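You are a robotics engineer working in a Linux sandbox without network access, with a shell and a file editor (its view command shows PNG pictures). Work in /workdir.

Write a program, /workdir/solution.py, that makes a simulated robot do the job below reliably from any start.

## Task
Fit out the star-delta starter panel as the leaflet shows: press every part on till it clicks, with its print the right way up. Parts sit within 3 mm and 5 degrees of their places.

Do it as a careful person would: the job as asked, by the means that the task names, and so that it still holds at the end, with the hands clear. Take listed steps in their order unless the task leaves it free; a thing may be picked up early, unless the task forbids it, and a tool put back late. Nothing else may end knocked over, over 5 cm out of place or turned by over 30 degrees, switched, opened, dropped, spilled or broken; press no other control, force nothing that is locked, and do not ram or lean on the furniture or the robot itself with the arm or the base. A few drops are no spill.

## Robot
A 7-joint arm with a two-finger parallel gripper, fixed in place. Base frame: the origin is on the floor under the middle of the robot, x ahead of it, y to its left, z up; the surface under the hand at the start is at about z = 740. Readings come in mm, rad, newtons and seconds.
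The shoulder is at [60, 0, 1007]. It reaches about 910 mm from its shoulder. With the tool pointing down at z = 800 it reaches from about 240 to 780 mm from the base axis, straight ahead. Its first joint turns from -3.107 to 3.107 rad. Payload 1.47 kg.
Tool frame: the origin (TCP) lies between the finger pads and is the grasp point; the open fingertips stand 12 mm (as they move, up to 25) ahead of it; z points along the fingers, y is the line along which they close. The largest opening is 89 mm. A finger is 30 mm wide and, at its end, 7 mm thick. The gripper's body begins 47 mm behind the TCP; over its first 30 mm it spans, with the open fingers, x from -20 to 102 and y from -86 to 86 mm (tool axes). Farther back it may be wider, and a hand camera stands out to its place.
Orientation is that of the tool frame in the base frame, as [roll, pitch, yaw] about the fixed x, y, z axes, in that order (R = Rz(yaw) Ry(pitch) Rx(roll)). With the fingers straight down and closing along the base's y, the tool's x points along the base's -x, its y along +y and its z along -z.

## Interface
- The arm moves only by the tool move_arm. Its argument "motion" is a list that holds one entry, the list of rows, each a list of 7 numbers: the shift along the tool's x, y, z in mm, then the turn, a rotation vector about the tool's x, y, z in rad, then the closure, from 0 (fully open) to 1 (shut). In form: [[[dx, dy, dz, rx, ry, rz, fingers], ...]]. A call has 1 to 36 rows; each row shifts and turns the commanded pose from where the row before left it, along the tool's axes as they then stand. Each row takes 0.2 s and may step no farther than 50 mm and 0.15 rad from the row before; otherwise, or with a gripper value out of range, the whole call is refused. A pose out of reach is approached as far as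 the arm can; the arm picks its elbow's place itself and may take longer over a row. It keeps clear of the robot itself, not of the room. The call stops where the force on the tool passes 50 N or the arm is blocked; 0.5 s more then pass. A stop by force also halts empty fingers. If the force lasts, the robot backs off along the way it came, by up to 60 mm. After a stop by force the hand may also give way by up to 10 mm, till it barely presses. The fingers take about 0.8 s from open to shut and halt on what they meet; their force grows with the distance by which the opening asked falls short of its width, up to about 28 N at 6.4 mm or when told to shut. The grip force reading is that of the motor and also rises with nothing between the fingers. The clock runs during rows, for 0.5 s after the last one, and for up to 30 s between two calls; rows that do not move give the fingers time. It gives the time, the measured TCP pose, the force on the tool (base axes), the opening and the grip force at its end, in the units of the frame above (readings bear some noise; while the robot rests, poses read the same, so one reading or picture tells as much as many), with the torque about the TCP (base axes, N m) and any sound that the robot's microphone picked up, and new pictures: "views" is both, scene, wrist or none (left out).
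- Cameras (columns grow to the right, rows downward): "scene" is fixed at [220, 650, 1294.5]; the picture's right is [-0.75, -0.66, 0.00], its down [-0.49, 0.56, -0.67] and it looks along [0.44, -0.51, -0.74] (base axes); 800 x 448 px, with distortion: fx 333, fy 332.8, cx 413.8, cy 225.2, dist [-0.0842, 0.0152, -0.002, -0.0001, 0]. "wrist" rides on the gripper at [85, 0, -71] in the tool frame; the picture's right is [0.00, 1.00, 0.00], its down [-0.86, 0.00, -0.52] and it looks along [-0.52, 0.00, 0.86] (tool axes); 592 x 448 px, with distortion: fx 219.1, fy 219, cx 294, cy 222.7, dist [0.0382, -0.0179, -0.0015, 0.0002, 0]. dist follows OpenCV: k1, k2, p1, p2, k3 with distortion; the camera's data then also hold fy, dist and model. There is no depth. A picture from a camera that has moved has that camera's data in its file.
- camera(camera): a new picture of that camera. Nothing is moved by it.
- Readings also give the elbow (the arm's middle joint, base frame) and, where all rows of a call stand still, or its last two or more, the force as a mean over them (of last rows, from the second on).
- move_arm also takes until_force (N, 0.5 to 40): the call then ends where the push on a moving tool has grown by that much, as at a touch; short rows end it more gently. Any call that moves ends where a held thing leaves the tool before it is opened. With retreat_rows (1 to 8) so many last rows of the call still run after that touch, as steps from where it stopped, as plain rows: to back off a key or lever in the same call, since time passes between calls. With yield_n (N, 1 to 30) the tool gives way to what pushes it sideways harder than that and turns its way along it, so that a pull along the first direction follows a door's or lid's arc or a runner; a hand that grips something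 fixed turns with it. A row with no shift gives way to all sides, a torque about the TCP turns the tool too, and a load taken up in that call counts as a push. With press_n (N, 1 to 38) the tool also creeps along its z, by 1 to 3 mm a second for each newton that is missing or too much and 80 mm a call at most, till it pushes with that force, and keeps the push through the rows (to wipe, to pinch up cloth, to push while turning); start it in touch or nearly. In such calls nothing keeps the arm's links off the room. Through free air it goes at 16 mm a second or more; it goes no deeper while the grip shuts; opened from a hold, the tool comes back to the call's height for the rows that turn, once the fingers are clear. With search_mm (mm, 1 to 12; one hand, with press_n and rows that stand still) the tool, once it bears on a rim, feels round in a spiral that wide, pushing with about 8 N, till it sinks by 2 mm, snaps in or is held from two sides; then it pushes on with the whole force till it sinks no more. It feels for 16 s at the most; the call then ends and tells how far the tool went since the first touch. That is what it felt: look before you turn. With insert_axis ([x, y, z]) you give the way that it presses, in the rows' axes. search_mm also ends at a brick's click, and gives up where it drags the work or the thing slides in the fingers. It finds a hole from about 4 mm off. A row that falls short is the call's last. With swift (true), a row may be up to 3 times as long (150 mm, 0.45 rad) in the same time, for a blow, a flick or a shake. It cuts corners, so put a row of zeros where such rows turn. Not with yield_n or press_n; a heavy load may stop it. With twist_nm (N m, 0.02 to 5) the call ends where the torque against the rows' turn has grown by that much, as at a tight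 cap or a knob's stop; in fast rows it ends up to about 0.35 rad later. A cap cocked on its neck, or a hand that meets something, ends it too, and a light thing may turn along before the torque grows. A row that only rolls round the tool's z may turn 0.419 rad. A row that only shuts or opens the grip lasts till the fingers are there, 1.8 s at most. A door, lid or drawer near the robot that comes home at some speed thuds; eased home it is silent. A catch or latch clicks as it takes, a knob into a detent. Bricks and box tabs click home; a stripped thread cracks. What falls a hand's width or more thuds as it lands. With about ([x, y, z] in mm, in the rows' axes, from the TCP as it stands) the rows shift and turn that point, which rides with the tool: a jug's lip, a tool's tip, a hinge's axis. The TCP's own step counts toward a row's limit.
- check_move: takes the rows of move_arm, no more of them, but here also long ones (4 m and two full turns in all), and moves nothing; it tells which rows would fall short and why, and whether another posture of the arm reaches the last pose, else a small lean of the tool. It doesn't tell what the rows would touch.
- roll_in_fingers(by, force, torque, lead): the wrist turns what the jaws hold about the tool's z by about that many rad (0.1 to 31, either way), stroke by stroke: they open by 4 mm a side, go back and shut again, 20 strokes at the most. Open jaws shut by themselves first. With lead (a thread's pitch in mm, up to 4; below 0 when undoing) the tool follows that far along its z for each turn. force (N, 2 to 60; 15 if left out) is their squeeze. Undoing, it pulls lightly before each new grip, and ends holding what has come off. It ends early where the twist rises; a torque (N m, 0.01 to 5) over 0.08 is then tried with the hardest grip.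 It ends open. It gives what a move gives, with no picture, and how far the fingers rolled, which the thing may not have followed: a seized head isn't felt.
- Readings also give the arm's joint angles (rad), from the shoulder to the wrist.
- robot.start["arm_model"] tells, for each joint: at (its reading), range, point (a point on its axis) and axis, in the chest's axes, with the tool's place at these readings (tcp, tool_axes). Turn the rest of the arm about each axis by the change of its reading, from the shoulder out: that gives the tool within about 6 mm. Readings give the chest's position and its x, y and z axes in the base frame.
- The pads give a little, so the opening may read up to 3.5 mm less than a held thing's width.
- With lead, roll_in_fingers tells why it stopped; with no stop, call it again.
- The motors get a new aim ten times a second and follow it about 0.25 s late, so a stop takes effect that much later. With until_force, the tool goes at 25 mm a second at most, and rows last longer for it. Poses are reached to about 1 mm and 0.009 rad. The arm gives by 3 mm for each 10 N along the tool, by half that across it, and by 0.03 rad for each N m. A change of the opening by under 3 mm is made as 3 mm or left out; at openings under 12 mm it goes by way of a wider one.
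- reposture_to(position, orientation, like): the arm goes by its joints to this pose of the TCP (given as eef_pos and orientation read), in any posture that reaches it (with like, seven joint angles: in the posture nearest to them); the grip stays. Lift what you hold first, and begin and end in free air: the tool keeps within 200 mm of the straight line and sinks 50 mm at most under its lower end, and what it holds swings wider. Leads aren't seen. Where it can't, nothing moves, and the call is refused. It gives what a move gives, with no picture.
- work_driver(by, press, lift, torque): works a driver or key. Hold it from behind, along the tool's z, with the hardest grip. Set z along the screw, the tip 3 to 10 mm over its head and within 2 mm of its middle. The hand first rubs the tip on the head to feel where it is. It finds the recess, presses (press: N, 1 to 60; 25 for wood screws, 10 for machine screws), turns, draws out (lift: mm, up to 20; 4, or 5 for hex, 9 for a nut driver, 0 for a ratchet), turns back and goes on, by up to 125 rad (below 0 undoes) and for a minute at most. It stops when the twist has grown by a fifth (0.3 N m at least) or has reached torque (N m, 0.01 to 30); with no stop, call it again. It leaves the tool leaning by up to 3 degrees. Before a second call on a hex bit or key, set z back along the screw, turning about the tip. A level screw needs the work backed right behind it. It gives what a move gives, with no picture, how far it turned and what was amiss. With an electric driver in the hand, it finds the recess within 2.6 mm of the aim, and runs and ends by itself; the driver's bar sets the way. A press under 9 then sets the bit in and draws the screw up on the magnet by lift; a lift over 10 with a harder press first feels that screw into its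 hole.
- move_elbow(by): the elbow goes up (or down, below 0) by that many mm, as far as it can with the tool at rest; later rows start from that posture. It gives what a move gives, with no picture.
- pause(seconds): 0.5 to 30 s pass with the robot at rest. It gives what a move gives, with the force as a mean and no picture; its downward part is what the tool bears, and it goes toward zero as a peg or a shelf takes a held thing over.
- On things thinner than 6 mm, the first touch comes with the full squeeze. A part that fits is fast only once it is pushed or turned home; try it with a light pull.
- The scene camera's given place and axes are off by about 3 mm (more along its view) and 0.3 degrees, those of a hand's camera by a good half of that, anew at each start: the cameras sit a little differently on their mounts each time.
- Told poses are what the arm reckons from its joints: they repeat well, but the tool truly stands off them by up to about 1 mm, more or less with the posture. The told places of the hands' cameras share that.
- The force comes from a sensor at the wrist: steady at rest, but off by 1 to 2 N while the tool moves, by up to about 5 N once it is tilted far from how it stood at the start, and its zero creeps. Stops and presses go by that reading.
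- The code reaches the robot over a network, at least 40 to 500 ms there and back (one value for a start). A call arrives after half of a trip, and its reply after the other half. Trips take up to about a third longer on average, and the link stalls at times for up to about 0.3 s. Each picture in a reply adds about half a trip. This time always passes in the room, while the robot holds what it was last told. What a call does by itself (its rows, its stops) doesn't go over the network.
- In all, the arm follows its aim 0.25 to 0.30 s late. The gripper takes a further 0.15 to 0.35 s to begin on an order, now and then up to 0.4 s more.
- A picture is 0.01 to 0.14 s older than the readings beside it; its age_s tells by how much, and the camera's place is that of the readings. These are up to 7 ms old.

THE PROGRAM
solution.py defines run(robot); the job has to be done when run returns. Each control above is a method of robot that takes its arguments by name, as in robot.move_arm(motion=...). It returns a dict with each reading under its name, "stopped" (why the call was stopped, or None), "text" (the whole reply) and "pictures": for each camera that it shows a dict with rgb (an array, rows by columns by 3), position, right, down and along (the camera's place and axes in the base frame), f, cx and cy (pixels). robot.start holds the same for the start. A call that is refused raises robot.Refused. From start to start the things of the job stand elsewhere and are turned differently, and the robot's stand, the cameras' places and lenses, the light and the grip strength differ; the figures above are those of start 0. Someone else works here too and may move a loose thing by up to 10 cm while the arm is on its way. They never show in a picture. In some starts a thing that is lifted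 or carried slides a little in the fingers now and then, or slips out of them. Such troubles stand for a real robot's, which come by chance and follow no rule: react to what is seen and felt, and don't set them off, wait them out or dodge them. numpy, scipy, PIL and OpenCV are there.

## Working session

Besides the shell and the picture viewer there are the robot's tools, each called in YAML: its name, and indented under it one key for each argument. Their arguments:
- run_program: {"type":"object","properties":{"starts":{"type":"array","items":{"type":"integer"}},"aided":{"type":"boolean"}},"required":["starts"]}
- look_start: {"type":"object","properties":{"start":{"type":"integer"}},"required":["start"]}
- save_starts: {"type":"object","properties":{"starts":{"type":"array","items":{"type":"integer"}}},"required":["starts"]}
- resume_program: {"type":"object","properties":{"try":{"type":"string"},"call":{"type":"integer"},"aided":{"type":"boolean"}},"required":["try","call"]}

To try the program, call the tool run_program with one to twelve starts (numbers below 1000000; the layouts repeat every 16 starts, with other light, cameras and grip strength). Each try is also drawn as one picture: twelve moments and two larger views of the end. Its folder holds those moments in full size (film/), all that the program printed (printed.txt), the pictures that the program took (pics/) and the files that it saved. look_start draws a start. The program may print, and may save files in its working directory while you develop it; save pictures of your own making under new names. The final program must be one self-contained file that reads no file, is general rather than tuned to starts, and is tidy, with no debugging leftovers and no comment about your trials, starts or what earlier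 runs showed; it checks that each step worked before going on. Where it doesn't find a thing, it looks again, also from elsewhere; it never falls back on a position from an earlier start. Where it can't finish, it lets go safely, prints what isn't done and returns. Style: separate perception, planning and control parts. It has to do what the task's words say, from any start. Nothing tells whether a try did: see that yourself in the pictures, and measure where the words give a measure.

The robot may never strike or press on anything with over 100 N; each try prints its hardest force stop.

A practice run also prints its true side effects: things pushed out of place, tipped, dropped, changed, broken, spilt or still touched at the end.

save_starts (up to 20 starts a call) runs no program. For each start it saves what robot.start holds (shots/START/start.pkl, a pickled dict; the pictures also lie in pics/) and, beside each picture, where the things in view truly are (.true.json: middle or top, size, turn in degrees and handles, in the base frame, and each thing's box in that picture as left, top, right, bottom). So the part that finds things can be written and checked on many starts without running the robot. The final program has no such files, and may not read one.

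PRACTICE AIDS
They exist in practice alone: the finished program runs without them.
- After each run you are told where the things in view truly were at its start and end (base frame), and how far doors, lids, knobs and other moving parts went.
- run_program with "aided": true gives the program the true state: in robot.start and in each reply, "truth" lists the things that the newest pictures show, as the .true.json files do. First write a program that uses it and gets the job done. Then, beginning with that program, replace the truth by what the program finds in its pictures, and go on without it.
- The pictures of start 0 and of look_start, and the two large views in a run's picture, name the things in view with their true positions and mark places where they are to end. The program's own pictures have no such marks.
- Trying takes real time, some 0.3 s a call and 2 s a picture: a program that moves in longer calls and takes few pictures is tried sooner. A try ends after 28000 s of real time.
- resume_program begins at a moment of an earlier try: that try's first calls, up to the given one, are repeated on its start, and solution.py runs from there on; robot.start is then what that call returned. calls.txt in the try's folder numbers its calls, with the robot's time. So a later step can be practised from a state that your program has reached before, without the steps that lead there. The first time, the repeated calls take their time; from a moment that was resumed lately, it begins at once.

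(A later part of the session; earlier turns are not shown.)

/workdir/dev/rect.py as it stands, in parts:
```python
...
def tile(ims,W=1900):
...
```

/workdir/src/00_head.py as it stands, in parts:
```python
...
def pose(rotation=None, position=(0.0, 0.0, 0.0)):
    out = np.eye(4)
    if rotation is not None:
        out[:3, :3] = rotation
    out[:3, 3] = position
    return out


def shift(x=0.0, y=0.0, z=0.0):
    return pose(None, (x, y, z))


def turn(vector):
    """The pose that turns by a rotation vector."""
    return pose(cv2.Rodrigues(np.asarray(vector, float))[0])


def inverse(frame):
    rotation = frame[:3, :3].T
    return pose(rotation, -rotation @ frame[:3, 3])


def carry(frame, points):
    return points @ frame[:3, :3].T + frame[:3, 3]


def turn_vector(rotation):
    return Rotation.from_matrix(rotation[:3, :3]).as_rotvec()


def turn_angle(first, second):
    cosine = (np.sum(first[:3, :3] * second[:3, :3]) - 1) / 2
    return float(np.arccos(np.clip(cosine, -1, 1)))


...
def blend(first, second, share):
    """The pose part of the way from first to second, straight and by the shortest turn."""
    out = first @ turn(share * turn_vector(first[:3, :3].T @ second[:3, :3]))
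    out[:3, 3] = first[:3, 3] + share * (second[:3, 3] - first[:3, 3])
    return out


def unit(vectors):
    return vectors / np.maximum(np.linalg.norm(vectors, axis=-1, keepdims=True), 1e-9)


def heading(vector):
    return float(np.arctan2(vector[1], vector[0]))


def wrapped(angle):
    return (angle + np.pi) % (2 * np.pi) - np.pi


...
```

```bash
cd /workdir && cat dev/base.py dev/kin0.py dev/dims.py dev/rect.py dev/u.py dev/d1.py
```

```text
import numpy as np, cv2, time, pickle, os
from scipy.spatial.transform import Rotation as Rot
np.set_printoptions(precision=2,suppress=True,linewidth=160)
CAM_AT=np.array([85.,0,-71]); CAM_ALONG=np.array([-.5183,0,.8552])
def pose_of(r):
    return np.array(r['eef_pos'],float), Rot.from_euler('xyz',r['orientation']).as_matrix()
class Arm:
    def __init__(s,robot):
        s.r=robot; s.last=robot.start; s.grip=0.; s.log=[]
    def rows(s,p0,R0,p1,R1,step=45,turn=.14):
        rv=Rot.from_matrix(R0.T@R1).as_rotvec()
        n=max(1,int(np.ceil(max(np.linalg.norm(p1-p0)/step,np.linalg.norm(rv)/turn))))
        out=[];R=R0
        for i in range(n):
            out.append([*map(float,R.T@(p1-p0)/n),*map(float,rv/n),s.grip]); R=R@Rot.from_rotvec(rv/n).as_matrix()
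        return out
    def goto(s,p,R=None,views=None,step=45,turn=.14,settle=2,**kw):
        p0,R0=pose_of(s.last)
        if R is None: R=R0
        rows=s.rows(p0,R0,np.array(p,float),R,step,turn)+[[0,0,0,0,0,0,s.grip]]*settle
        while rows:
            k=dict(kw)
            if len(rows)<=36 and views: k['views']=views
            s.last=s.r.move_arm(motion=[rows[:36]],**k); rows=rows[36:]
            if s.last['stopped']: print('STOP',s.last['stopped']); break
        if views: s.log.append(s.last)
        return s.last
def toolR(yaw,tilt=0.,roll=0.):
    """tool down, camera toward -heading; tilt>0 points the fingers toward heading"""
    return Rot.from_euler('z',yaw).as_matrix()@Rot.from_euler('y',-tilt).as_matrix()@np.diag([-1.,1,-1])
KP=np.array([[60,0,0],[60,0,0],[60,0,293],[112.5,0,293],[35,0,635.5],[35,0,635.5],[-41,0,732.5]],float)+[0,0,1007]
KA=np.array([[0,0,1],[0,1,0]]*3+[[0,0,1]],float)
LO=np.array([-3.054,-2.02,-3.054,-.05,-3.054,-1.658,-3.054]);HI=np.array([3.054,2.06,3.054,3.159,3.054,3.107,3.054])
def fk(q):
    R=np.eye(3);t=np.zeros(3);P=[];A=[]
    for i in range(7):
        P.append(R@KP[i]+t);A.append(R@KA[i]); c,s=np.cos(q[i]),np.sin(q[i])
        Ri=np.array([[c,-s,0],[s,c,0],[0,0,1]]) if i%2==0 else np.array([[c,0,s],[0,1,0],[-s,0,c]])
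        t=R@(KP[i]-Ri@KP[i])+t;R=R@Ri
    return R@[-41,0,882.3+1007]+t,R@np.diag([-1.,-1,1]),np.array(P),np.array(A)
def ik(p,R,q=None):
    if q is None:
        az=np.arctan2(p[1],p[0]-60); q=np.array([az,.3,0,1.6,0,1.2,0]); q[6]=-((np.arctan2(R[1,0],R[0,0])-az+np.pi)%(2*np.pi)-np.pi)
    q=np.array(q,float)
    for it in range(60):
        t,Q,P,A=fk(q); e=np.r_[(p-t)/300,Rot.from_matrix(R@Q.T).as_rotvec()]
        if np.abs(e).max()<1e-4: return q
        J=np.vstack([np.cross(A,t-P).T/300,A.T]); d=J.T@np.linalg.solve(J@J.T+1e-3*np.eye(6),e)
        q=np.clip(q+d*min(1,.4/np.abs(d).max()),LO+.08,HI-.08)
    return None
def Rz(a): return Rot.from_euler('z',a).as_matrix()
def down(head,tilt=0.):
    """tool x (camera side) toward head; tilt>0 points fingers toward head"""
    return Rz(head)@Rot.from_euler('y',-tilt).as_matrix()@np.diag([1.,-1,-1])
import sys; sys.path.insert(0,'/workdir/dev')
import pickle,numpy as np
np.set_printoptions(precision=2,suppress=True,linewidth=170)
for f in ('00_head','10_shapes','12_models','20_view'): exec(open(f'/workdir/src/{f}.py').read())
def mountof(d): return shift(*d[:3])@turn(np.array(d[3:6])/1000)
def rest(shape,R,x,y):
    T=pose(R); c=R@shape.middle; T[:3,3]=[x-c[0],y-c[1],740-(shape.corners@R.T)[:,2].min()]; return T
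def overlay(shape,T,v,half,n=400,others=()):
    c=carry(T,shape.middle); u=v.project(c); s=half*v.lens[0,0]/((c-v.eye)@v.frame[:3,2])*1.15; k=n/(2*s)
    M=np.array([[k,0,n/2-k*u[0]],[0,k,n/2-k*u[1]]]); im=cv2.warpAffine(v.rgb[...,::-1],M,(n,n),flags=cv2.INTER_CUBIC)
    im=(255*(im/255.)**.7).astype(np.uint8)
    i,p,o=outline(shape,T,v,others)
    for q in v.project(p)@M[:,:2].T+M[:,2]: cv2.circle(im,(int(q[0]*8),int(q[1]*8)),8,(255,0,255),-1,cv2.LINE_AA,3)
    return im
def fit(items,delta,free_delta=False,free_dims=True,reaches=(6,4,3,2,2,1.5,1.5),prior=.3):
    """items: dict(boxes=,insts=[dict(T,views)]) ; all solved together"""
    delta=np.array(delta,float)
    for it,reach in enumerate(reaches):
        rows=[];n=6
        for m in items:
            m['shape']=S=Shape(m['boxes'],**m.get('kw',{})); m['o']=n; nb=len(S.low); n+=6*nb
            for I in m['insts']: I['o']=n; n+=3
        H=np.zeros((n,n)); g=np.zeros(n); allr=[]
        for m in items:
            S=m['shape']; m['cnt']=np.zeros(6*len(S.low)); m['res']=[]
            for I in m['insts']:
                T=I['T']; c=carry(T,S.middle)
                for v in I['views']:
                    v.set_mount(mountof(delta)); idx,P,O=outline(S,T,v)
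                    if not len(idx): continue
                    off,sc,cl=edge_offsets(v,P,O,reach); r=off*sc; w=cl/(1+(r/(.25*reach))**2)**2
                    J=np.zeros((len(idx),n)); J[:,I['o']:I['o']+2]=O[:,:2]; J[:,I['o']+2]=np.cross(P-c,O)[:,2]/30
                    Rv=v.frame[:3,:3]; J[:,:3]=-O@Rv; J[:,3:6]=-np.cross(P-v.eye,O)@Rv/1000
                    Ol=O@T[:3,:3]; b=S.edge_box[idx]
                    for k,N in enumerate((S.edge_first[idx],S.edge_second[idx])):
                        ax=np.abs(N).argmax(1); side=(N.sum(1)>0).astype(int); col=6*b+3*side+ax
                        val=Ol[np.arange(len(b)),ax]*(~S.flat[b] if k==0 else 1)
                        J[np.arange(len(b)),m['o']+col]=val; np.add.at(m['cnt'],col,w*val**2)
                    J*=sc[:,None]; H+=J.T@(J*w[:,None]); g+=J.T@(w*r); m['res'].append(np.c_[r,cl])
        D=np.full(n,1e-3); D[:6]=1 if free_delta and it>1 else 1e9
        for m in items:
            S=m['shape']; nb=len(S.low); D[m['o']:m['o']+6*nb]=prior if (free_dims and it>=3) else 1e9
            for ties in m.get('ties',lambda S:[])(S):
                a=np.zeros(n)
                for (b,side,ax,co) in ties: a[m['o']+6*b+3*side+ax]=co
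                H+=1e5*np.outer(a,a)
        x=np.linalg.solve(H+np.diag(D),g); delta+=x[:6]
        for m in items:
            S=m['shape']
            if free_dims and it>=3:
                d=x[m['o']:m['o']+6*len(S.low)].reshape(-1,2,3); d=np.clip(d,-1,1)
                nbx=[]
                for (lo,hi,p,bv),dd in zip(m['boxes'],d):
                    fl=lo==hi; lo=lo+dd[0]*~fl; hi=hi+dd[1]*~fl; nbx.append((lo,hi,p,bv))
                m['boxes']=nbx
            for I in m['insts']:
                d=x[I['o']:I['o']+3]; I['T']=shift(d[0],d[1],0)@turned_about(I['T'],carry(I['T'],S.middle),Z*d[2]/30)
    return delta
def autoties(S0,symx=True):
    T=[];nb=len(S0.low); F=[(b,s,a,(S0.high if s else S0.low)[b,a]) for b in range(nb) for s in (0,1) for a in range(3)]
    for i,(b,s,a,v) in enumerate(F):
        if a==2 and v==0: T.append([(b,s,a,1)])
        for (b2,s2,a2,v2) in F[i+1:]:
            if a!=a2: continue
            if abs(v-v2)<1e-6 and (a==2 or s==s2 and (symx or a==1)): T.append([(b,s,a,1),(b2,s2,a,-1)])
            if a<2 and abs(v+v2)<1e-6 and (symx or b==b2): T.append([(b,s,a,1),(b2,s2,a,1)])
    return lambda S:T
def boxesof(S): return list(zip(S.low,S.high,S.paint,S.bevel))
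def report(m):
    r=np.concatenate(m['res']); k=r[:,1]>.5
    print(m['name'],'n',len(r),'clear',k.mean().round(2),'mad px',np.median(np.abs(r[k,0])).round(2),[carry(I['T'],m['shape'].middle).round(1).tolist()+[round(np.degrees(heading(I['T'][:3,1]))-90,1)] for I in m['insts']])
    for (lo,hi,p,b),c in zip(m['boxes'],m['cnt'].reshape(-1,2,3)): print('    ',p,np.c_[lo,hi].ravel().round(1),c.T.ravel().round().astype(int))
exec(open('/workdir/dev/cal0.py').read().split("sets=[")[0])
D0=np.load('/workdir/dev/delta0.npy')
def rect(ps,o,ex,ey,hx,hy,sc=6,mincos=.3,delta=D0,gam=.8):
    o,ex,ey=map(lambda a:np.array(a,float),(o,ex,ey)); n=np.cross(ex,ey)
    gx=(np.arange(int(2*hx*sc))+.5)/sc-hx; gy=hy-(np.arange(int(2*hy*sc))+.5)/sc
    X=o+gx[None,:,None]*ex+gy[:,None,None]*ey; out=[]
    for p in ps:
        p=corr(p,delta); d=p['position']-o
        if abs(d@n)/np.linalg.norm(d)<mincos or d@n<0: continue
        m=proj(p,X).reshape(len(gy),len(gx),2).astype(np.float32)
        out.append(cv2.remap(np.ascontiguousarray(p['rgb'][...,::-1]),m[...,0],m[...,1],cv2.INTER_CUBIC))
    im=np.mean(out,0) if out else np.zeros((len(gy),len(gx),3))
    im=(255*(im/255.)**gam).astype(np.uint8).copy()
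    for k in range(-200,200,5):
        for j in range(-200,200,5):
            x,y=int((k+hx)*sc),int((hy-j)*sc)
            if k%10==0 and j%10==0: cv2.drawMarker(im,(x,y),(255,0,255) if k and j else (0,255,255),cv2.MARKER_CROSS,5,1)
    return im
def tile(ims,W=1900):
    rows=[];cur=[];w=0
    for i in ims:
        if w+i.shape[1]>W: rows.append(cur);cur=[];w=0
        cur.append(i);w+=i.shape[1]+4
    rows.append(cur); H=sum(max(i.shape[0] for i in r)+4 for r in rows); out=np.zeros((H,W,3),np.uint8); y=0
    for r in rows:
        x=0
        for i in r: out[y:y+i.shape[0],x:x+i.shape[1]]=i; x+=i.shape[1]+4
        y+=max(i.shape[0] for i in r)+4
    return out
TR={(t['name'],tuple(t['centre'])):t for t,r in L}
import numpy as np, cv2, json, pickle
def K(p): return np.array([[p['f'],0,p['cx']],[0,p.get('fy',p['f']),p['cy']],[0,0,1.]])
def Rc(p): return np.array([p['right'],p['down'],p['along']],float).T
def ray(p,uv):
    n=cv2.undistortPoints(np.array(uv,float).reshape(-1,1,2),K(p),np.array(p['dist'],float)).reshape(-1,2)
    return np.c_[n,np.ones(len(n))]@Rc(p).T
def onz(p,uv,z):
    d=ray(p,uv); o=np.array(p['position']); return o+d*((z-o[2])/d[:,2:3])
def tri(ps,uvs):
    A=np.zeros((3,3));b=np.zeros(3)
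    for p,uv in zip(ps,uvs):
        d=ray(p,[uv])[0]; d/=np.linalg.norm(d); M=np.eye(3)-np.outer(d,d); A+=M; b+=M@np.array(p['position'])
    return np.linalg.solve(A,b)
def proj(p,X):
    X=(np.array(X,float).reshape(-1,3)-p['position'])@Rc(p)
    return cv2.projectPoints(X,np.zeros(3),np.zeros(3),K(p),np.array(p['dist'],float))[0].reshape(-1,2)
def aim(p,c,half,n,up=(0,0,1)):
    """virtual pinhole view centred on c, covering +-half mm, n px"""
    c=np.array(c,float); o=np.array(p['position']); z=c-o; D=np.linalg.norm(z); z/=D
    x=np.cross(z,up); x/=np.linalg.norm(x); y=np.cross(z,x)
    g=(np.arange(n)+.5)/n*2*half-half; X=c+g[None,:,None]*x+g[:,None,None]*y
    m=proj(p,X).reshape(n,n,2).astype(np.float32)
    return cv2.remap(np.ascontiguousarray(p['rgb'][...,::-1]),m[...,0],m[...,1],cv2.INTER_CUBIC)
exec(open('/workdir/dev/dims.py').read())
L=pickle.load(open('/workdir/runs/004_start0/log.pkl','rb')); D0=np.load('/workdir/dev/delta0.npy')
G={};TR={}
for t,r in L: G.setdefault(t['centre'][0],[]).append(View(r['pictures']['wrist'],mountof(D0))); TR[t['centre'][0]]=t
TR[590]=dict(centre=[590,-141],yaw=-96+90+180+180,tilt=90); TR[274]=dict(TR[274],yaw=-77); TR[487]=dict(TR[487],yaw=127)
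def inst(S,k,flip=1):
    t=TR[k]; R=turn(Z*np.radians(t['yaw']))[:3,:3]
    if t['tilt']==90: R=R@turn(-Y*np.pi/2)[:3,:3]@(np.diag([flip,flip,1]))
    return dict(T=rest(S,R,*t['centre'][:2]),views=G[k])
TR[590]['yaw']=-96+90
spec=[('term',terminal_shape(RED),[436,283,384,648]),('stop',end_stop_shape(),[343,268]),('c2',breaker_shape(18),[479]),('d16',breaker_shape(54),[504]),
 ('small',contactor_shape(45,GREY,[box(BLACK,14,10,(80,80))]),[404,435]),('main',contactor_shape(55,WHITE,[box(BLUE,24,14,(80,86))]),[274]),('ovl',overload_shape(),[501]),
 ('rbase',base_shape(BLUE,30),[565]),('tbase',base_shape(BLACK,40),[571]),('timer',timer_shape(),[487]),('relay',relay_shape(),[590])]
items=[dict(name=n,boxes=boxesof(S),ties=autoties(S),insts=[inst(S,k) for k in ks]) for n,S,ks in spec]
L3=[r['pictures']['wrist'] for r in pickle.load(open('/workdir/runs/003_start0/log.pkl','rb'))]
pv=[View(p,mountof(D0)) for p in L3[3:]]+[v for k in (436,571,384,274,590,268) for v in G[k]]
S=panel_shape(); panel=dict(name='panel',boxes=boxesof(S),kw=dict(edge_step=3,face_step=50),ties=autoties(S,False),insts=[dict(T=shift(414.7,50,740)@turn(-Z*np.pi/2),views=pv)])
items.append(panel)
d=fit(items,D0,True,True,reaches=(6,4,3,3,3,2,2,2,1.5,1.5)); print(d)
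for m in items: report(m)
ims=[overlay(m['shape'],I['T'],I['views'][j],m['shape'].radius*.9,310) for m in items[:-1] for I in m['insts'][-1:] for j in (1,5)]
ims+= [ims[0]*0]*(-len(ims)%6)
cv2.imwrite('/workdir/v/a.png',np.vstack([np.hstack(ims[i:i+6]) for i in range(0,len(ims),6)]))
pickle.dump((d,[(m['name'],m['boxes'],[I['T'] for I in m['insts']]) for m in items]),open('/workdir/dev/fit0.pkl','wb'))
```

View /workdir/start0/pics/000_scene.png

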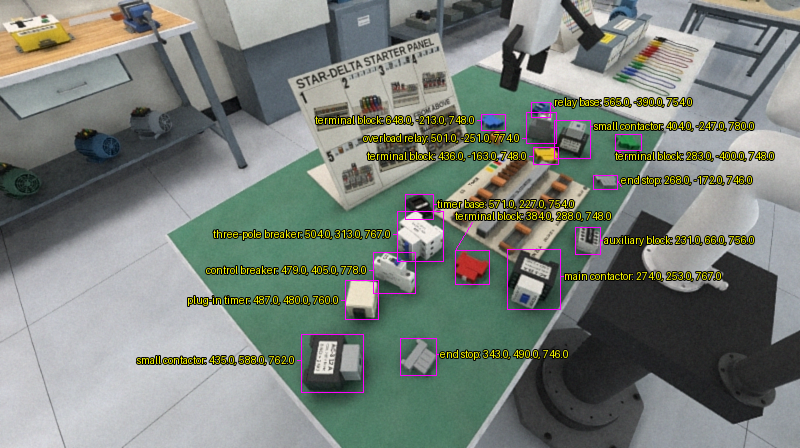

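View /workdir/start0/pics/000_wrist.png

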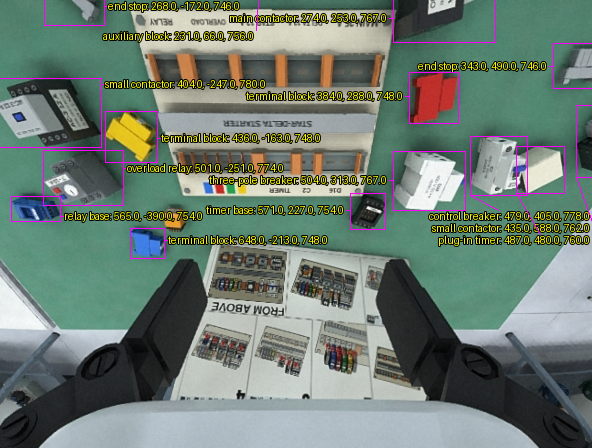

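```bash
cd /workdir && cat dev/ls_truth.py; cat dev/ex4.py; ls runs; python -c "
import pickle
s=pickle.load(open('shots/0/start.pkl','rb'));print(s.keys());print(s['text'][:1500])"
```

```text
import json,pickle
for s in range(16):
    t=json.load(open(f'shots/{s}/pics/000_scene.true.json'))
    w=json.load(open(f'shots/{s}/pics/000_wrist.true.json'))
    d=pickle.load(open(f'shots/{s}/start.pkl','rb'))
    print('START',s,d['eef_pos'],d['orientation'],d['chest position'],d['chest axes'][0], d['pictures']['scene']['position'], d['pictures']['scene']['f'], d['pictures']['wrist']['f'],d['pictures']['wrist']['rgb'].shape, len(t['things']),len(w['things']))
    if s<4:
      for x in t['things']:
        print('   ',x['name'],x['centre'],x['size'],x['yaw'],x['tilt'],x['foot_top_z'], {k:v for k,v in x.items() if k not in ('name','centre','size','yaw','tilt','foot_top_z','box')})
def rp(robot,a,p,R,q=None):
    q=ik(np.array(p,float),R,q); t=a.last['time_s']; q0=np.array(a.last['joint angles'])
    a.last=robot.reposture_to(position=[float(x) for x in p],orientation=[float(x) for x in Rot.from_matrix(R).as_euler('xyz')],like=[float(x) for x in q])
    print('repost dt',round(a.last['time_s']-t,1),'dq',np.abs(q-q0).max().round(2),'err',np.array(a.last['eef_pos'])-p,np.array(a.last['joint angles'])-q)
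    return q
def run(robot):
    a=Arm(robot); s=robot.start['pictures']['scene']; out=[]; t0=time.time()
    rp(robot,a,[400,0,1080],down(0))
    if abs(s['position'][1]-650)<1 and abs(robot.start['eef_pos'][0]-455)<1:
        p=s['position']+s['along']*300+s['down']*110
        for x in (s['right'],s['along'],-s['right']):
            z=s['down']; x=x-z*(x@z); x/=np.linalg.norm(x); R=np.array([x,np.cross(z,x),z]).T
            R=Rot.from_matrix(R).as_matrix()
            if ik(p,R) is None: print('noik'); continue
            rp(robot,a,p,R)
            for g in (0,.2,.4,.6,.8,1):
                a.grip=g; r=robot.move_arm(motion=[[[0,0,0,0,0,0,g]]*3],views='both'); out.append(r); print(g,r['finger_gap'],r['grasp_force'],r['time_s'],r['eef_pos'],r['ft_force'])
            a.grip=0; a.last=robot.move_arm(motion=[[[0,0,0,0,0,0,0]]*3])
        pickle.dump(out,open('log.pkl','wb'))
    rp(robot,a,[450,100,900],down(1.))
    for row in [[0,0,0]]*2+[[.3,0,0]]*4+[[0,.5,0]]*3+[[0,0,.5]]*3+[[-1,0,0]]*2+[[30,0,0],[0,0,0],[-30,0,0],[0,0,0]]:
        r=robot.move_arm(motion=[[row+[0,0,0,0]]]); p,R=pose_of(r); print(row,r['time_s'],down(1.).T@(p-[450,100,900]),Rot.from_matrix(down(1.).T@R).as_rotvec()*1000)
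    print(robot.check_move(motion=[[[0,0,50,0,0,0,0],[600,0,0,0,0,0,0]]]))
    print('real',t0,time.time()-t0)
002_start0
003_start0
004_start0
005_start0
005_start1
005_start2
005_start3
dict_keys(['stopped', 'text', 'time_s', 'eef_pos', 'orientation', 'ft_force', 'moment', 'finger_gap', 'grasp_force', 'joint angles', 'elbow', 'chest position', 'chest axes', 'pictures', 'arm_model'])
time_s: 0.0
eef_pos: [455.2, 87.0, 1050.4]
orientation: [3.14, 0.002, 3.142]
ft_force: [0.0, 0.0, 0.0]
moment: [0.0, 0.0, 0.0]
finger_gap: 88.9
grasp_force: 0.0
joint angles: [1.628, -0.702, -1.04, 2.028, -0.592, 1.524, -2.4]
elbow: [115.1, -166.0, 1248.0]
chest position: [0.1, 0.2, 1007.1]
chest axes: [[1.0, -0.0004, 0.0], [0.0004, 1.0, 0.0], [0.0, 0.0, 1.0]]
```

```bash
cd /workdir && python -c "
import pickle,numpy as np
np.set_printoptions(precision=1,suppress=True,linewidth=170)
s=pickle.load(open('shots/0/start.pkl','rb'));print(s['arm_model'])
for k in range(16):
    s=pickle.load(open(f'shots/{k}/start.pkl','rb'));print(k,s['eef_pos'],s['orientation'],s['chest position'],s['chest axes'][0],s['joint angles'],s['pictures']['wrist']['rgb'].shape,round(s['pictures']['wrist']['f']))
d,M=pickle.load(open('dev/fit0.pkl','rb'))
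for n,b,T in M:
    print(n,[ (t[:3,3].round(1).tolist()) for t in T])
    if n=='panel':
        print(T[0])
        for lo,hi,p,bv in b: print('   ',p,np.c_[lo,hi].ravel())
"; cat dev/ex2.py dev/ex3.py | head -60
```

```text
{'at': [1.62822, -0.70145, -1.04091, 2.02807, -0.59149, 1.52367, -2.40035], 'range': [[-3.05433, 3.05433], [-2.02458, 2.05949], [-3.05433, 3.05433], [-0.05236, 3.15905], [-3.05433, 3.05433], [-1.65806, 3.10669], [-3.05433, 3.05433]], 'point': [[60.0, 0.0, 0.0], [60.0, 0.0, 0.0], [70.9, -188.8, 223.8], [114.9, -165.9, 240.9], [398.5, 35.3, 289.9], [398.5, 35.3, 289.9], [454.7, 86.7, 193.1]], 'axis': [[0.0, 0.0, 1.0], [-0.9984, -0.0574, 0.0], [0.037, -0.6443, 0.7639], [-0.5425, 0.629, 0.5568], [0.7367, 0.6748, -0.0446], [-0.6755, 0.7374, -0.0002], [0.0019, 0.0015, -1.0]], 'slides': [False, False, False, False, False, False, False], 'tcp': [455.0, 87.0, 43.3], 'tool_axes': [[-1.0, -0.0003, -0.0019], [-0.0003, 1.0, 0.0015], [0.0019, 0.0015, -1.0]]}
0 [455.2, 87.0, 1050.4] [3.14, 0.002, 3.142] [0.1, 0.2, 1007.1] [1.0, -0.0004, 0.0] [1.628, -0.702, -1.04, 2.028, -0.592, 1.524, -2.4] (448, 592, 3) 219
1 [374.8, 113.3, 1069.1] [3.141, -0.002, -3.141] [-0.1, -0.1, 1007.0] [1.0, -0.0004, 0.0] [1.178, -0.632, -0.6, 2.194, -0.34, 1.496, -2.443] (448, 592, 3) 219
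2 [278.1, 313.2, 1021.9] [-3.14, -0.002, -3.141] [-0.0, -0.1, 1007.0] [1.0, -0.0004, 0.0] [0.962, -0.323, 0.0, 2.21, 0.0, 1.258, -2.178] (448, 592, 3) 219
3 [388.7, -47.9, 1083.4] [-3.142, 0.0, -3.142] [-0.0, -0.0, 1007.1] [1.0, -0.0004, 0.0] [-1.428, -0.883, 0.787, 2.124, 0.585, 1.702, 2.367] (448, 592, 3) 219
4 [470.4, 214.6, 1073.5] [-3.142, 0.0, 3.14] [-0.1, 0.1, 1007.0] [1.0, -0.0004, 0.0] [0.482, -0.054, 0.0, 1.796, 0.0, 1.4, -2.658] (448, 592, 3) 219
5 [460.3, -52.7, 1064.1] [-3.142, 0.0, -3.138] [-0.0, -0.1, 1007.0] [1.0, 0.0, 0.0] [-1.646, -0.801, 1.038, 1.977, 0.668, 1.63, 2.407] (448, 592, 3) 219
6 [324.4, 322.3, 1038.6] [3.14, 0.0, 3.14] [0.0, -0.1, 1007.0] [1.0, -0.0004, 0.0] [0.86, -0.211, 0.021, 2.059, 0.005, 1.292, -2.26] (448, 592, 3) 219
7 [180.4, 329.2, 1025.7] [3.14, 0.0, 3.14] [-0.0, 0.1, 1007.0] [1.0, -0.0004, 0.0] [1.239, -0.436, -0.016, 2.293, -0.007, 1.285, -1.915] (448, 592, 3) 219
8 [450.8, -261.4, 1043.2] [3.141, 0.0, 3.14] [0.1, 0.0, 1006.9] [1.0, -0.0004, 0.0] [-0.578, -0.031, -0.01, 1.857, -0.002, 1.316, 2.553] (448, 592, 3) 219
9 [435.1, -279.1, 1048.0] [3.141, 0.002, -3.142] [-0.1, 0.0, 1006.8] [1.0, -0.0004, 0.0] [-0.646, -0.042, 0.005, 1.855, 0.002, 1.326, 2.499] (448, 592, 3) 219
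10 [386.7, 136.9, 1088.3] [-3.142, 0.002, -3.14] [0.0, -0.1, 1007.0] [1.0, 0.0002, 0.0] [1.279, -0.565, -0.646, 2.086, -0.328, 1.525, -2.414] (448, 592, 3) 219
11 [91.8, 372.4, 994.9] [3.141, 0.0, -3.142] [-0.0, 0.0, 1007.1] [1.0, 0.0002, 0.0] [1.468, -0.34, 0.014, 2.304, 0.005, 1.18, -1.662] (448, 592, 3) 219
12 [183.4, 408.8, 1088.9] [3.141, 0.0, -3.138] [-0.1, 0.2, 1006.9] [1.0, 0.0002, 0.0] [1.274, -0.173, 0.003, 1.876, 0.0, 1.438, -1.868] (448, 592, 3) 219
13 [403.3, 202.2, 1057.4] [-3.142, 0.0, 3.14] [-0.0, 0.2, 1007.1] [1.0, -0.0004, 0.0] [1.175, -0.328, -0.545, 2.059, -0.171, 1.367, -2.454] (448, 592, 3) 219
14 [58.1, 410.5, 1084.9] [3.142, 0.002, -3.14] [0.0, -0.1, 1007.0] [1.0, 0.0002, 0.0] [1.571, -0.23, 0.003, 1.946, 0.0, 1.426, -1.569] (448, 592, 3) 219
15 [51.3, 382.0, 1044.7] [-3.142, 0.0, 3.141] [-0.0, 0.0, 1007.1] [1.0, -0.0004, 0.0] [1.581, -0.328, 0.01, 2.15, 0.003, 1.319, -1.552] (448, 592, 3) 219
term [[455.9, -181.9, 748.0], [263.0, -418.0, 748.0], [388.7, 261.9, 748.0], [641.2, -239.3, 748.0]]
stop [[362.9, 491.9, 746.0], [283.0, -187.8, 746.0]]
c2 [[478.4, 405.6, 740.0]]
d16 [[500.7, 275.9, 767.0]]
small [[404.1, -247.6, 740.0], [464.1, 615.4, 762.5]]
main [[283.6, 211.1, 767.5]]
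ovl [[501.3, -251.7, 740.0]]
rbase [[565.2, -390.1, 740.0]]
tbase [[570.9, 226.7, 740.0]]
timer [[466.5, 506.5, 760.0]]
relay [[610.8, -143.0, 751.0]]
panel [[415.1, 49.7, 740.0]]
[[  0.    1.    0.  415.1]
 [ -1.    0.    0.   49.7]
 [  0.    0.    1.  740. ]
 [  0.    0.    0.    1. ]]
    10 [-165.2  165.2 -125.   125.     0.     5. ]
    8 [-147.6  147.6  -11.8   11.8    5.    35.7]
    7 [-155.4  155.4   44.3   79.4    5.    13. ]
    3 [-141.3 -135.8   44.3   79.4   13.    22.7]
    3 [-80.5 -65.7  44.3  79.4  13.   22.7]
    3 [-48.7 -29.7  44.3  79.4  13.   22.7]
    3 [ 8.6 29.6 44.3 79.4 13.  22.7]
    3 [43.4 45.4 44.3 79.4 13.  22.7]
    3 [62.8 65.7 44.3 79.4 13.  22.7]
    3 [83.8 84.9 44.3 79.4 13.  22.7]
    3 [103.1 105.5  44.3  79.4  13.   22.7]
    3 [123.4 125.4  44.3  79.4  13.   22.7]
    3 [139.  143.6  44.3  79.4  13.   22.7]
    7 [-154.2  154.2  -79.5  -44.5    5.    13. ]
    3 [-143.  -136.8  -79.5  -44.5   13.    22.7]
    3 [-81.  -66.9 -79.5 -44.5  13.   22.7]
    3 [-22.5  -8.2 -79.5 -44.5  13.   22.7]
    3 [ 34.9  51.2 -79.5 -44.5  13.   22.7]
    3 [ 95.3 114.3 -79.5 -44.5  13.   22.7]
    3 [144.2 148.7 -79.5 -44.5  13.   22.7]
    4 [ 48.8  63.1  98.2 119.9   6.    6. ]
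    1 [ 68.7  83.1  98.2 119.9   6.    6. ]
    2 [ 88.9 103.1  98.2 119.9   6.    6. ]
    5 [108.9 123.3  98.2 119.9   6.    6. ]
def run(robot):
    a=Arm(robot)
    b0=np.array([695.4,339.8,740]); b1=np.array([636.9,-83.4,740]); t0=np.array([868.6,306.9,1000])
    u=(b1-b0)/np.linalg.norm(b1-b0); v=t0-b0; v-=u*(u@v); H=np.linalg.norm(v); v/=H; n=np.cross(u,v)
    yaw=np.arctan2(-n[1],-n[0])
    R=toolR(yaw,np.radians(40))
    a.goto([500,100,1000],R)
    for (s,t) in [(340,45),(190,50),(60,50)]:
        q=b0+u*s+v*t
        cam=q+n*112+v*10
        r=a.goto(cam-R@CAM_AT,R,views='wrist')
        print(s,t,cam-R@CAM_AT,r['eef_pos'])
    a.goto([500,100,950],R)
    R=toolR(0,0)
    for x in (480,370):
      for y in (150,45,-60):
        a.goto([x+50,y,815],toolR(0,np.radians(-5)),views='wrist')
    a.goto([450,50,950],R,views='wrist')
    pickle.dump(a.log,open('log.pkl','wb'))
def run(robot):
    a=Arm(robot); T=robot.start['truth']
    T=T+[dict(name='relay',centre=[590,-152,755],foot_top_z=[740,770])]
    p=np.array([450,0,1050.]); R=down(0)
    r=robot.reposture_to(position=list(p),orientation=[float(x) for x in Rot.from_matrix(R).as_euler('xyz')],like=[float(x) for x in ik(p,R)]); a.last=r
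    print(r['text'])
    T.sort(key=lambda t:np.arctan2(t['centre'][1],t['centre'][0]))
    out=[]; sgn=1
    for t in T:
        c=np.array(t['centre'],float); az=np.arctan2(c[1],c[0]-60)
        sgn=-sgn
        for dh in (-135,-80,-27,27,80,135)[::sgn]:
            h=az+np.radians(dh); R=down(h,np.radians(-8))
            p=c+Rz(h)@[-18,0,0]
            cam=p+R@CAM_AT
            z=790
            for o in T:
                d=np.linalg.norm(np.array(o['centre'][:2])-p[:2])
                if d<125: z=max(z,o['foot_top_z'][1]+20)
            p[2]=z
            if (p[0]>600 and -150<p[1]<420) and abs(dh)<90 and p[1]>-190: continue
            if ik(p,R) is None: print('no ik',t['name'],dh); continue
            p0,R0=pose_of(a.last)
            if np.linalg.norm(p0[:2]-p[:2])>40:
                a.goto([p0[0],p0[1],860],settle=0); a.goto([p[0],p[1],860],R,settle=0)
            else: a.goto([p0[0],p0[1],max(p0[2],z)+10],settle=0)
            r=a.goto(p,R,views='wrist',settle=3); out.append((t,r))
            print(t['name'],dh,r['time_s'],np.array(r['eef_pos'])-p,r['joint angles'])
    pickle.dump(out,open('log.pkl','wb'))
```

```bash
cd /workdir && cat > src/40_chain.py <<'EOF'


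# ======================================================================
# Planning: the arm's kinematics
# ======================================================================

class Chain:
    """The arm's joints. Everything works on stacks of postures."""

    LIMIT_MARGIN = 0.1

    def __init__(self, start):
        model = start["arm_model"]
        chest = pose(np.array(start["chest axes"], float).T, start["chest position"])
        self.zero = np.array(model["at"], float)
        self.low, self.high = np.array(model["range"], float).T
        self.points = carry(chest, np.array(model["point"], float))
        self.axes = unit(np.array(model["axis"], float) @ chest[:3, :3].T)
        tool_axes = Rotation.from_matrix(np.array(model["tool_axes"], float).T).as_matrix()
        self.tool = chest @ pose(tool_axes, model["tcp"])
        self.shoulder = self.points[1]
        self.screws = np.zeros((7, 4, 4))
        for screw, axis, point in zip(self.screws, self.axes, self.points):
            screw[:3, :3] = np.cross(np.eye(3), axis)
            screw[:3, 3] = np.cross(point, axis)
        self.squares = self.screws @ self.screws

    def place(self, joints):
        """Tool poses, and the joints' points and axes."""
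        angles = (joints - self.zero)[..., None, None]
        links = np.eye(4) + np.sin(angles) * self.screws + (1 - np.cos(angles)) * self.squares
        for index in range(1, 7):
            links[:, index] = links[:, index - 1] @ links[:, index]
        turns = links[..., :3, :3]
        points = (turns @ self.points[..., None])[..., 0] + links[..., :3, 3]
        return links[:, 6] @ self.tool, points, (turns @ self.axes[..., None])[..., 0]

    def solve(self, goals, joints, rounds):
        """The postures that the least joint motion leads to, and whether they meet the goals."""
        for index in range(rounds + 1):
            tools, points, axes = self.place(joints)
            twist = goals[:, :3, :3] @ tools[:, :3, :3].transpose(0, 2, 1)
            error = np.hstack([(goals - tools)[:, :3, 3] / 300, Rotation.from_matrix(twist).as_rotvec()])
            met = np.abs(error).max(1) < 1.5e-3
            if met.all() or index == rounds:
                return joints, met
            slopes = np.concatenate([np.cross(axes, tools[:, None, :3, 3] - points) / 300, axes], 2)
            normal = slopes.transpose(0, 2, 1) @ slopes + 1e-3 * np.eye(6)
            change = (slopes @ np.linalg.solve(normal, error[..., None]))[..., 0]
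            change *= np.minimum(1, 0.4 / (np.abs(change).max(1, keepdims=True) + 1e-9))
            joints = np.clip(joints + change, self.low + self.LIMIT_MARGIN, self.high - self.LIMIT_MARGIN)

    def plain_postures(self, goals):
        """Postures with the elbow up, and whether they meet the goals."""
        wrists = goals[:, :3, 3] - 200 * goals[:, :3, 2] - self.shoulder
        bearing = np.arctan2(wrists[:, 1], wrists[:, 0])
        seeds = np.tile([0, 0.3, 0, 1.6, 0, 1.2, 0.0], (len(goals), 1))
        seeds[:, 0] = bearing
        seeds[:, 6] = np.clip(wrapped(bearing - np.arctan2(-goals[:, 0, 1], goals[:, 1, 1]) - np.pi), -2.9, 2.9)
        return self.solve(goals, seeds, 30)
EOF
cat > src/60_arm.py <<'EOF'


# ======================================================================
# Control: the arm
# ======================================================================

FULL_OPENING = 89.0
ROWS_PER_CALL = 36


class Arm:
    """The robot, commanded by tool poses in the base frame."""

    def __init__(self, robot):
        self.robot = robot
        self.opening = FULL_OPENING
        self._read(robot.start)
        self.aim = self.tool

    def _read(self, reply):
        self.reply = reply
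        self.tool = pose(Rotation.from_euler("xyz", reply["orientation"]).as_matrix(), reply["eef_pos"])
        self.joints = np.array(reply["joint angles"], float)
        self.force = np.array(reply.get("mean force") or reply["ft_force"], float)
        self.gap = float(reply["finger_gap"])

    def _row(self, start, end):
        step = inverse(start) @ end
        closure = float(np.clip(1 - self.opening / FULL_OPENING, 0, 1))
        return [*map(float, step[:3, 3]), *map(float, turn_vector(step)), closure]

    def move(self, goals, step=45.0, rest=0, views=None, **options):
        """Goes straight from pose to pose. Tells whether it got to the last one."""
        poses = [self.aim]
        for goal in goals:
            poses += between(poses[-1], goal, step, 0.14)
        poses += poses[-1:] * rest
        rows = [self._row(*pair) for pair in itertools.pairwise(poses)]
        for first in range(0, len(rows), ROWS_PER_CALL):
            last = min(first + ROWS_PER_CALL, len(rows))
            if views and last == len(rows):
                options["views"] = views
            self._read(self.robot.move_arm(motion=[rows[first:last]], **options))
            self.aim = poses[last]
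            if self.reply["stopped"] or "out of reach" in self.reply["text"]:
                self.aim = self.tool
                return False
        return True

    def set_opening(self, opening, **options):
        self.opening = float(np.clip(opening, 0, FULL_OPENING))
        return self.move([], rest=options.pop("rest", 1), **options)

    def swing(self, goal, joints):
        """Goes by the joints to a pose and posture."""
        orientation = Rotation.from_matrix(goal[:3, :3]).as_euler("xyz")
        self._read(self.robot.reposture_to(position=goal[:3, 3].tolist(), orientation=orientation.tolist(),
                                           like=joints.tolist()))
        self.aim = self.tool if self.reply["stopped"] else goal
        return not self.reply["stopped"]
EOF
python - <<'EOF'
s=open('/workdir/src/00_head.py').read()
s=s.replace('''def unit(vectors):''','''def between(first, second, step, angle):
    """Evenly spaced poses after first, up to second."""
    distance = np.linalg.norm(second[:3, 3] - first[:3, 3])
    count = max(1, int(np.ceil(max(distance / step, turn_angle(first, second) / angle))))
    return [blend(first, second, k / count) for k in range(1, count + 1)]


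def unit(vectors):''')
open('/workdir/src/00_head.py','w').write(s)
EOF
cat > dev/xcommon.py <<'EOF'
import pickle,time
np.set_printoptions(precision=2,suppress=True,linewidth=170)
def down(p,head,tilt=0.):
    return shift(*p)@turn(Z*head)@turn(-Y*tilt)@pose(np.diag([1.,-1,-1]))
def tip(gap): return 12+np.sqrt(55**2-(gap/2-9)**2)-42.04
class X_:
    def __init__(s,robot):
        s.a=Arm(robot); s.c=Chain(robot.start); s.log=[]; s.f=open('x.txt','w')
    def say(s,tag):
        r=s.a.reply; t=r['text']; keys=('time_s','eef_pos','orientation','ft_force','mean force','moment','finger_gap','grasp_force','joint angles','elbow','chest','joints allow','picture','wrist','scene')
        extra=[l for l in t.split('\n') if not l.startswith(keys)]
        print(tag,r['time_s'],'d',(inverse(s.a.aim)@s.a.tool)[:3,3],'p',s.a.tool[:3,3],'F',s.a.force,'M',r['moment'],'gap',r['finger_gap'],r['grasp_force'],r['stopped'],extra,file=s.f,flush=True)
        if r.get('pictures'): s.log.append((tag,r)); pickle.dump(s.log,open('log.pkl','wb'))
    def swing(s,T):
        q,ok=s.c.plain_postures(T[None]); assert ok[0],T; s.a.swing(T,q[0]); s.say('swing')
    def go(s,tag,*T,**k):
        ok=s.a.move(list(T),**k); s.say(tag); return ok
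    def grip(s,w,**k): s.a.set_opening(w,**k); s.say('grip%d'%w)
EOF
cat > dev/ex5.py <<'EOF'
def run(robot):
    x=X_(robot); a=x.a
    d,M=pickle.load(open('/workdir/dev/fit0.pkl','rb')); M={n:T for n,b,T in M}; P=M['panel'][0]
    x.swing(down([400,50,1000],np.pi/2))
    for sgn,xs in ((1,(-130,-60,10,80)),(-1,(130,60,-10,-80))):
        h=heading(P[:3,0]*-sgn)
        if sgn<0: x.go('turn',down([400,50,900],np.pi/2),down([400,50,900],0),down([400,50,900],h))
        for y in (62,-62):
            for px in xs[::1 if y>0 else -1]:
                x.go('pan',down(carry(P,np.array([px,y,95.])),h,-.25),rest=2,views='wrist')
    x.go('up',shift(0,0,100)@a.aim)
    for h in (-1.3,0,1.3,2.4):
        x.go('aux',down([245,66,830],h,-.25 if h==0 else 0),rest=2,views='wrist')
    x.go('up',shift(100,0,100)@a.aim)
    def put(T,wy,sh,seat,dx=0,dy=0):
        G=shift(0,0,sh+tip(wy)+.7)@pose(np.diag([1.,-1,-1]))
        best=None
        for fl in (0,np.pi):
            g=G@turn(Z*fl); q,ok=x.c.plain_postures(np.array([T@g,seat@g])); c=np.abs(q[:,6]).max()
            if best is None or c<best[0]: best=(c,g)
        G=best[1]
        x.swing(shift(0,0,130)@T@G); x.grip(wy+22)
        x.go('hover',shift(0,0,50)@T@G,rest=2,views='wrist')
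        x.go('down',T@G,step=15,rest=1,views='wrist'); x.grip(0,views='wrist')
        x.go('lift',shift(0,0,100)@T@G,step=25,views='wrist')
        S=seat@shift(dx,dy,0)@G
        x.go('carry',shift(0,0,100)@S,shift(0,0,30)@S,rest=2,views='wrist')
        x.go('touch',shift(0,0,-5)@S,step=5,until_force=5,views='wrist')
        for f in (10,20,30,38):
            x.go('press%d'%f,rest=5,press_n=f,views='wrist'); a.aim=a.tool
            if 'click' in a.reply['text']: break
        x.grip(wy+16,views='wrist'); x.go('away',shift(0,0,130)@S,views='wrist')
    put(M['ovl'][0],40,45,P@shift(73.2,-62,7.5))
    put(M['small'][0],42,54,P@shift(13.4,-62,7.5),0,1.5)
    put(M['c2'][0],45,47,P@shift(-57.2,62,7.5),1.5,0)
    put(M['rbase'][0],36,20,P@shift(129.3,-62,7.5),0,-.8)
    print(open('x.txt').read()[-200:])
EOF
cat src/00_head.py src/40_chain.py src/60_arm.py dev/xcommon.py dev/ex5.py > solution.py
python - <<'EOF'
exec(open('/workdir/solution.py').read())
s=pickle.load(open('/workdir/shots/0/start.pkl','rb')); c=Chain(s)
print(c.place(np.array([s['joint angles']]))[0])
G=np.array([down([400,50,1000],h) for h in np.arange(-3,3.1,1)]); t=time.time(); print(c.plain_postures(G),time.time()-t)
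EOF
```

```text
[[[  -1.     -0.      0.    455.11]
  [  -0.      1.      0.     87.03]
  [  -0.      0.     -1.   1050.67]
  [   0.      0.      0.      1.  ]]]
(array([[ 0.57, -0.48, -0.36,  2.37, -0.17,  1.23, -2.95],
       [ 0.15, -0.45,  0.  ,  2.38,  0.  ,  1.21,  2.15],
       [ 0.15, -0.45,  0.  ,  2.38,  0.  ,  1.21,  1.15],
       [ 0.15, -0.45,  0.  ,  2.38,  0.  ,  1.21,  0.15],
       [ 0.15, -0.45,  0.  ,  2.38,  0.  ,  1.21, -0.85],
       [ 0.15, -0.45,  0.  ,  2.38,  0.  ,  1.21, -1.85],
       [ 0.15, -0.45,  0.  ,  2.38,  0.  ,  1.21, -2.85]]), array([False,  True,  True,  True,  True,  True,  True])) 0.014599323272705078
```

run_program:
  starts: [0]

```text
start 0: the program ran to its end; ended at 165 s after 80 calls; force stops 0; side effects: none; picture: runs/006_start0/film.png
truly, at the start (base frame, mm): end stop middle [343.0, 490.0, 746.0], turned 6.0 degrees; terminal block middle [436.0, -163.0, 748.0], turned -44.0 degrees; terminal block middle [283.0, -400.0, 748.0], turned -139.0 degrees; terminal block middle [384.0, 288.0, 748.0], turned -79.0 degrees; terminal block middle [648.0, -213.0, 748.0], turned -104.0 degrees; end stop middle [268.0, -172.0, 746.0], turned -47.0 degrees; timer base middle [571.0, 227.0, 754.0], turned -109.0 degrees; control breaker middle [479.0, 405.0, 778.0], turned -78.0 degrees; three-pole breaker middle [504.0, 313.0, 767.0], turned -95.0 degrees; relay base middle [565.0, -390.0, 754.0], turned 171.0 degrees; overload relay middle [501.0, -251.0, 774.0], turned -72.0 degrees; small contactor middle [404.0, -247.0, 780.0], turned -80.0 degrees; small contactor middle [435.0, 588.0, 762.0], turned 42.0 degrees; main contactor middle [274.0, 253.0, 767.0], turned -61.0 degrees; auxiliary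 block middle [231.0, 66.0, 756.0], turned 107.0 degrees; plug-in timer middle [487.0, 480.0, 760.0], turned 130.0 degrees
truly, at the end (base frame, mm): end stop middle [343.0, 490.0, 746.0], turned 6.0 degrees; terminal block middle [436.0, -163.0, 748.0], turned -44.0 degrees; terminal block middle [283.0, -400.0, 748.0], turned -139.0 degrees; terminal block middle [384.0, 288.0, 748.0], turned -79.0 degrees; terminal block middle [648.0, -213.0, 748.0], turned -104.0 degrees; end stop middle [268.0, -172.0, 746.0], turned -47.0 degrees; timer base middle [571.0, 227.0, 754.0], turned -109.0 degrees; control breaker middle [471.0, 152.0, 767.0], turned 90.0 degrees; three-pole breaker middle [504.0, 313.0, 767.0], turned -95.0 degrees; relay base middle [353.0, -80.0, 762.0], turned -90.0 degrees; overload relay middle [353.0, -21.0, 782.0], turned -90.0 degrees; small contactor middle [353.0, 42.0, 791.0], turned -90.0 degrees; small contactor middle [435.0, 588.0, 762.0], turned 42.0 degrees; main contactor middle [274.0, 253.0, 767.0], turned -61.0 degrees; auxiliary block middle [231.0, 66.0, 756.0], turned 107.0 degrees; plug-in timer middle [487.0, 480.0, 760.0], turned 130.0 degrees
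 ] p [353.4 -80.3 792.8] F [0.05 0.1  0.21] M [-0.03, -0.02, 0.0] gap 51.7 0.1 None []
away 164.5 d [ 0.11 -1.58 13.52] p [350.8 -79.5 908.9] F [ 0.2  0.  -0.1] M [0.0, 0.0, 0.0] gap 51.7 0.1 None []
```

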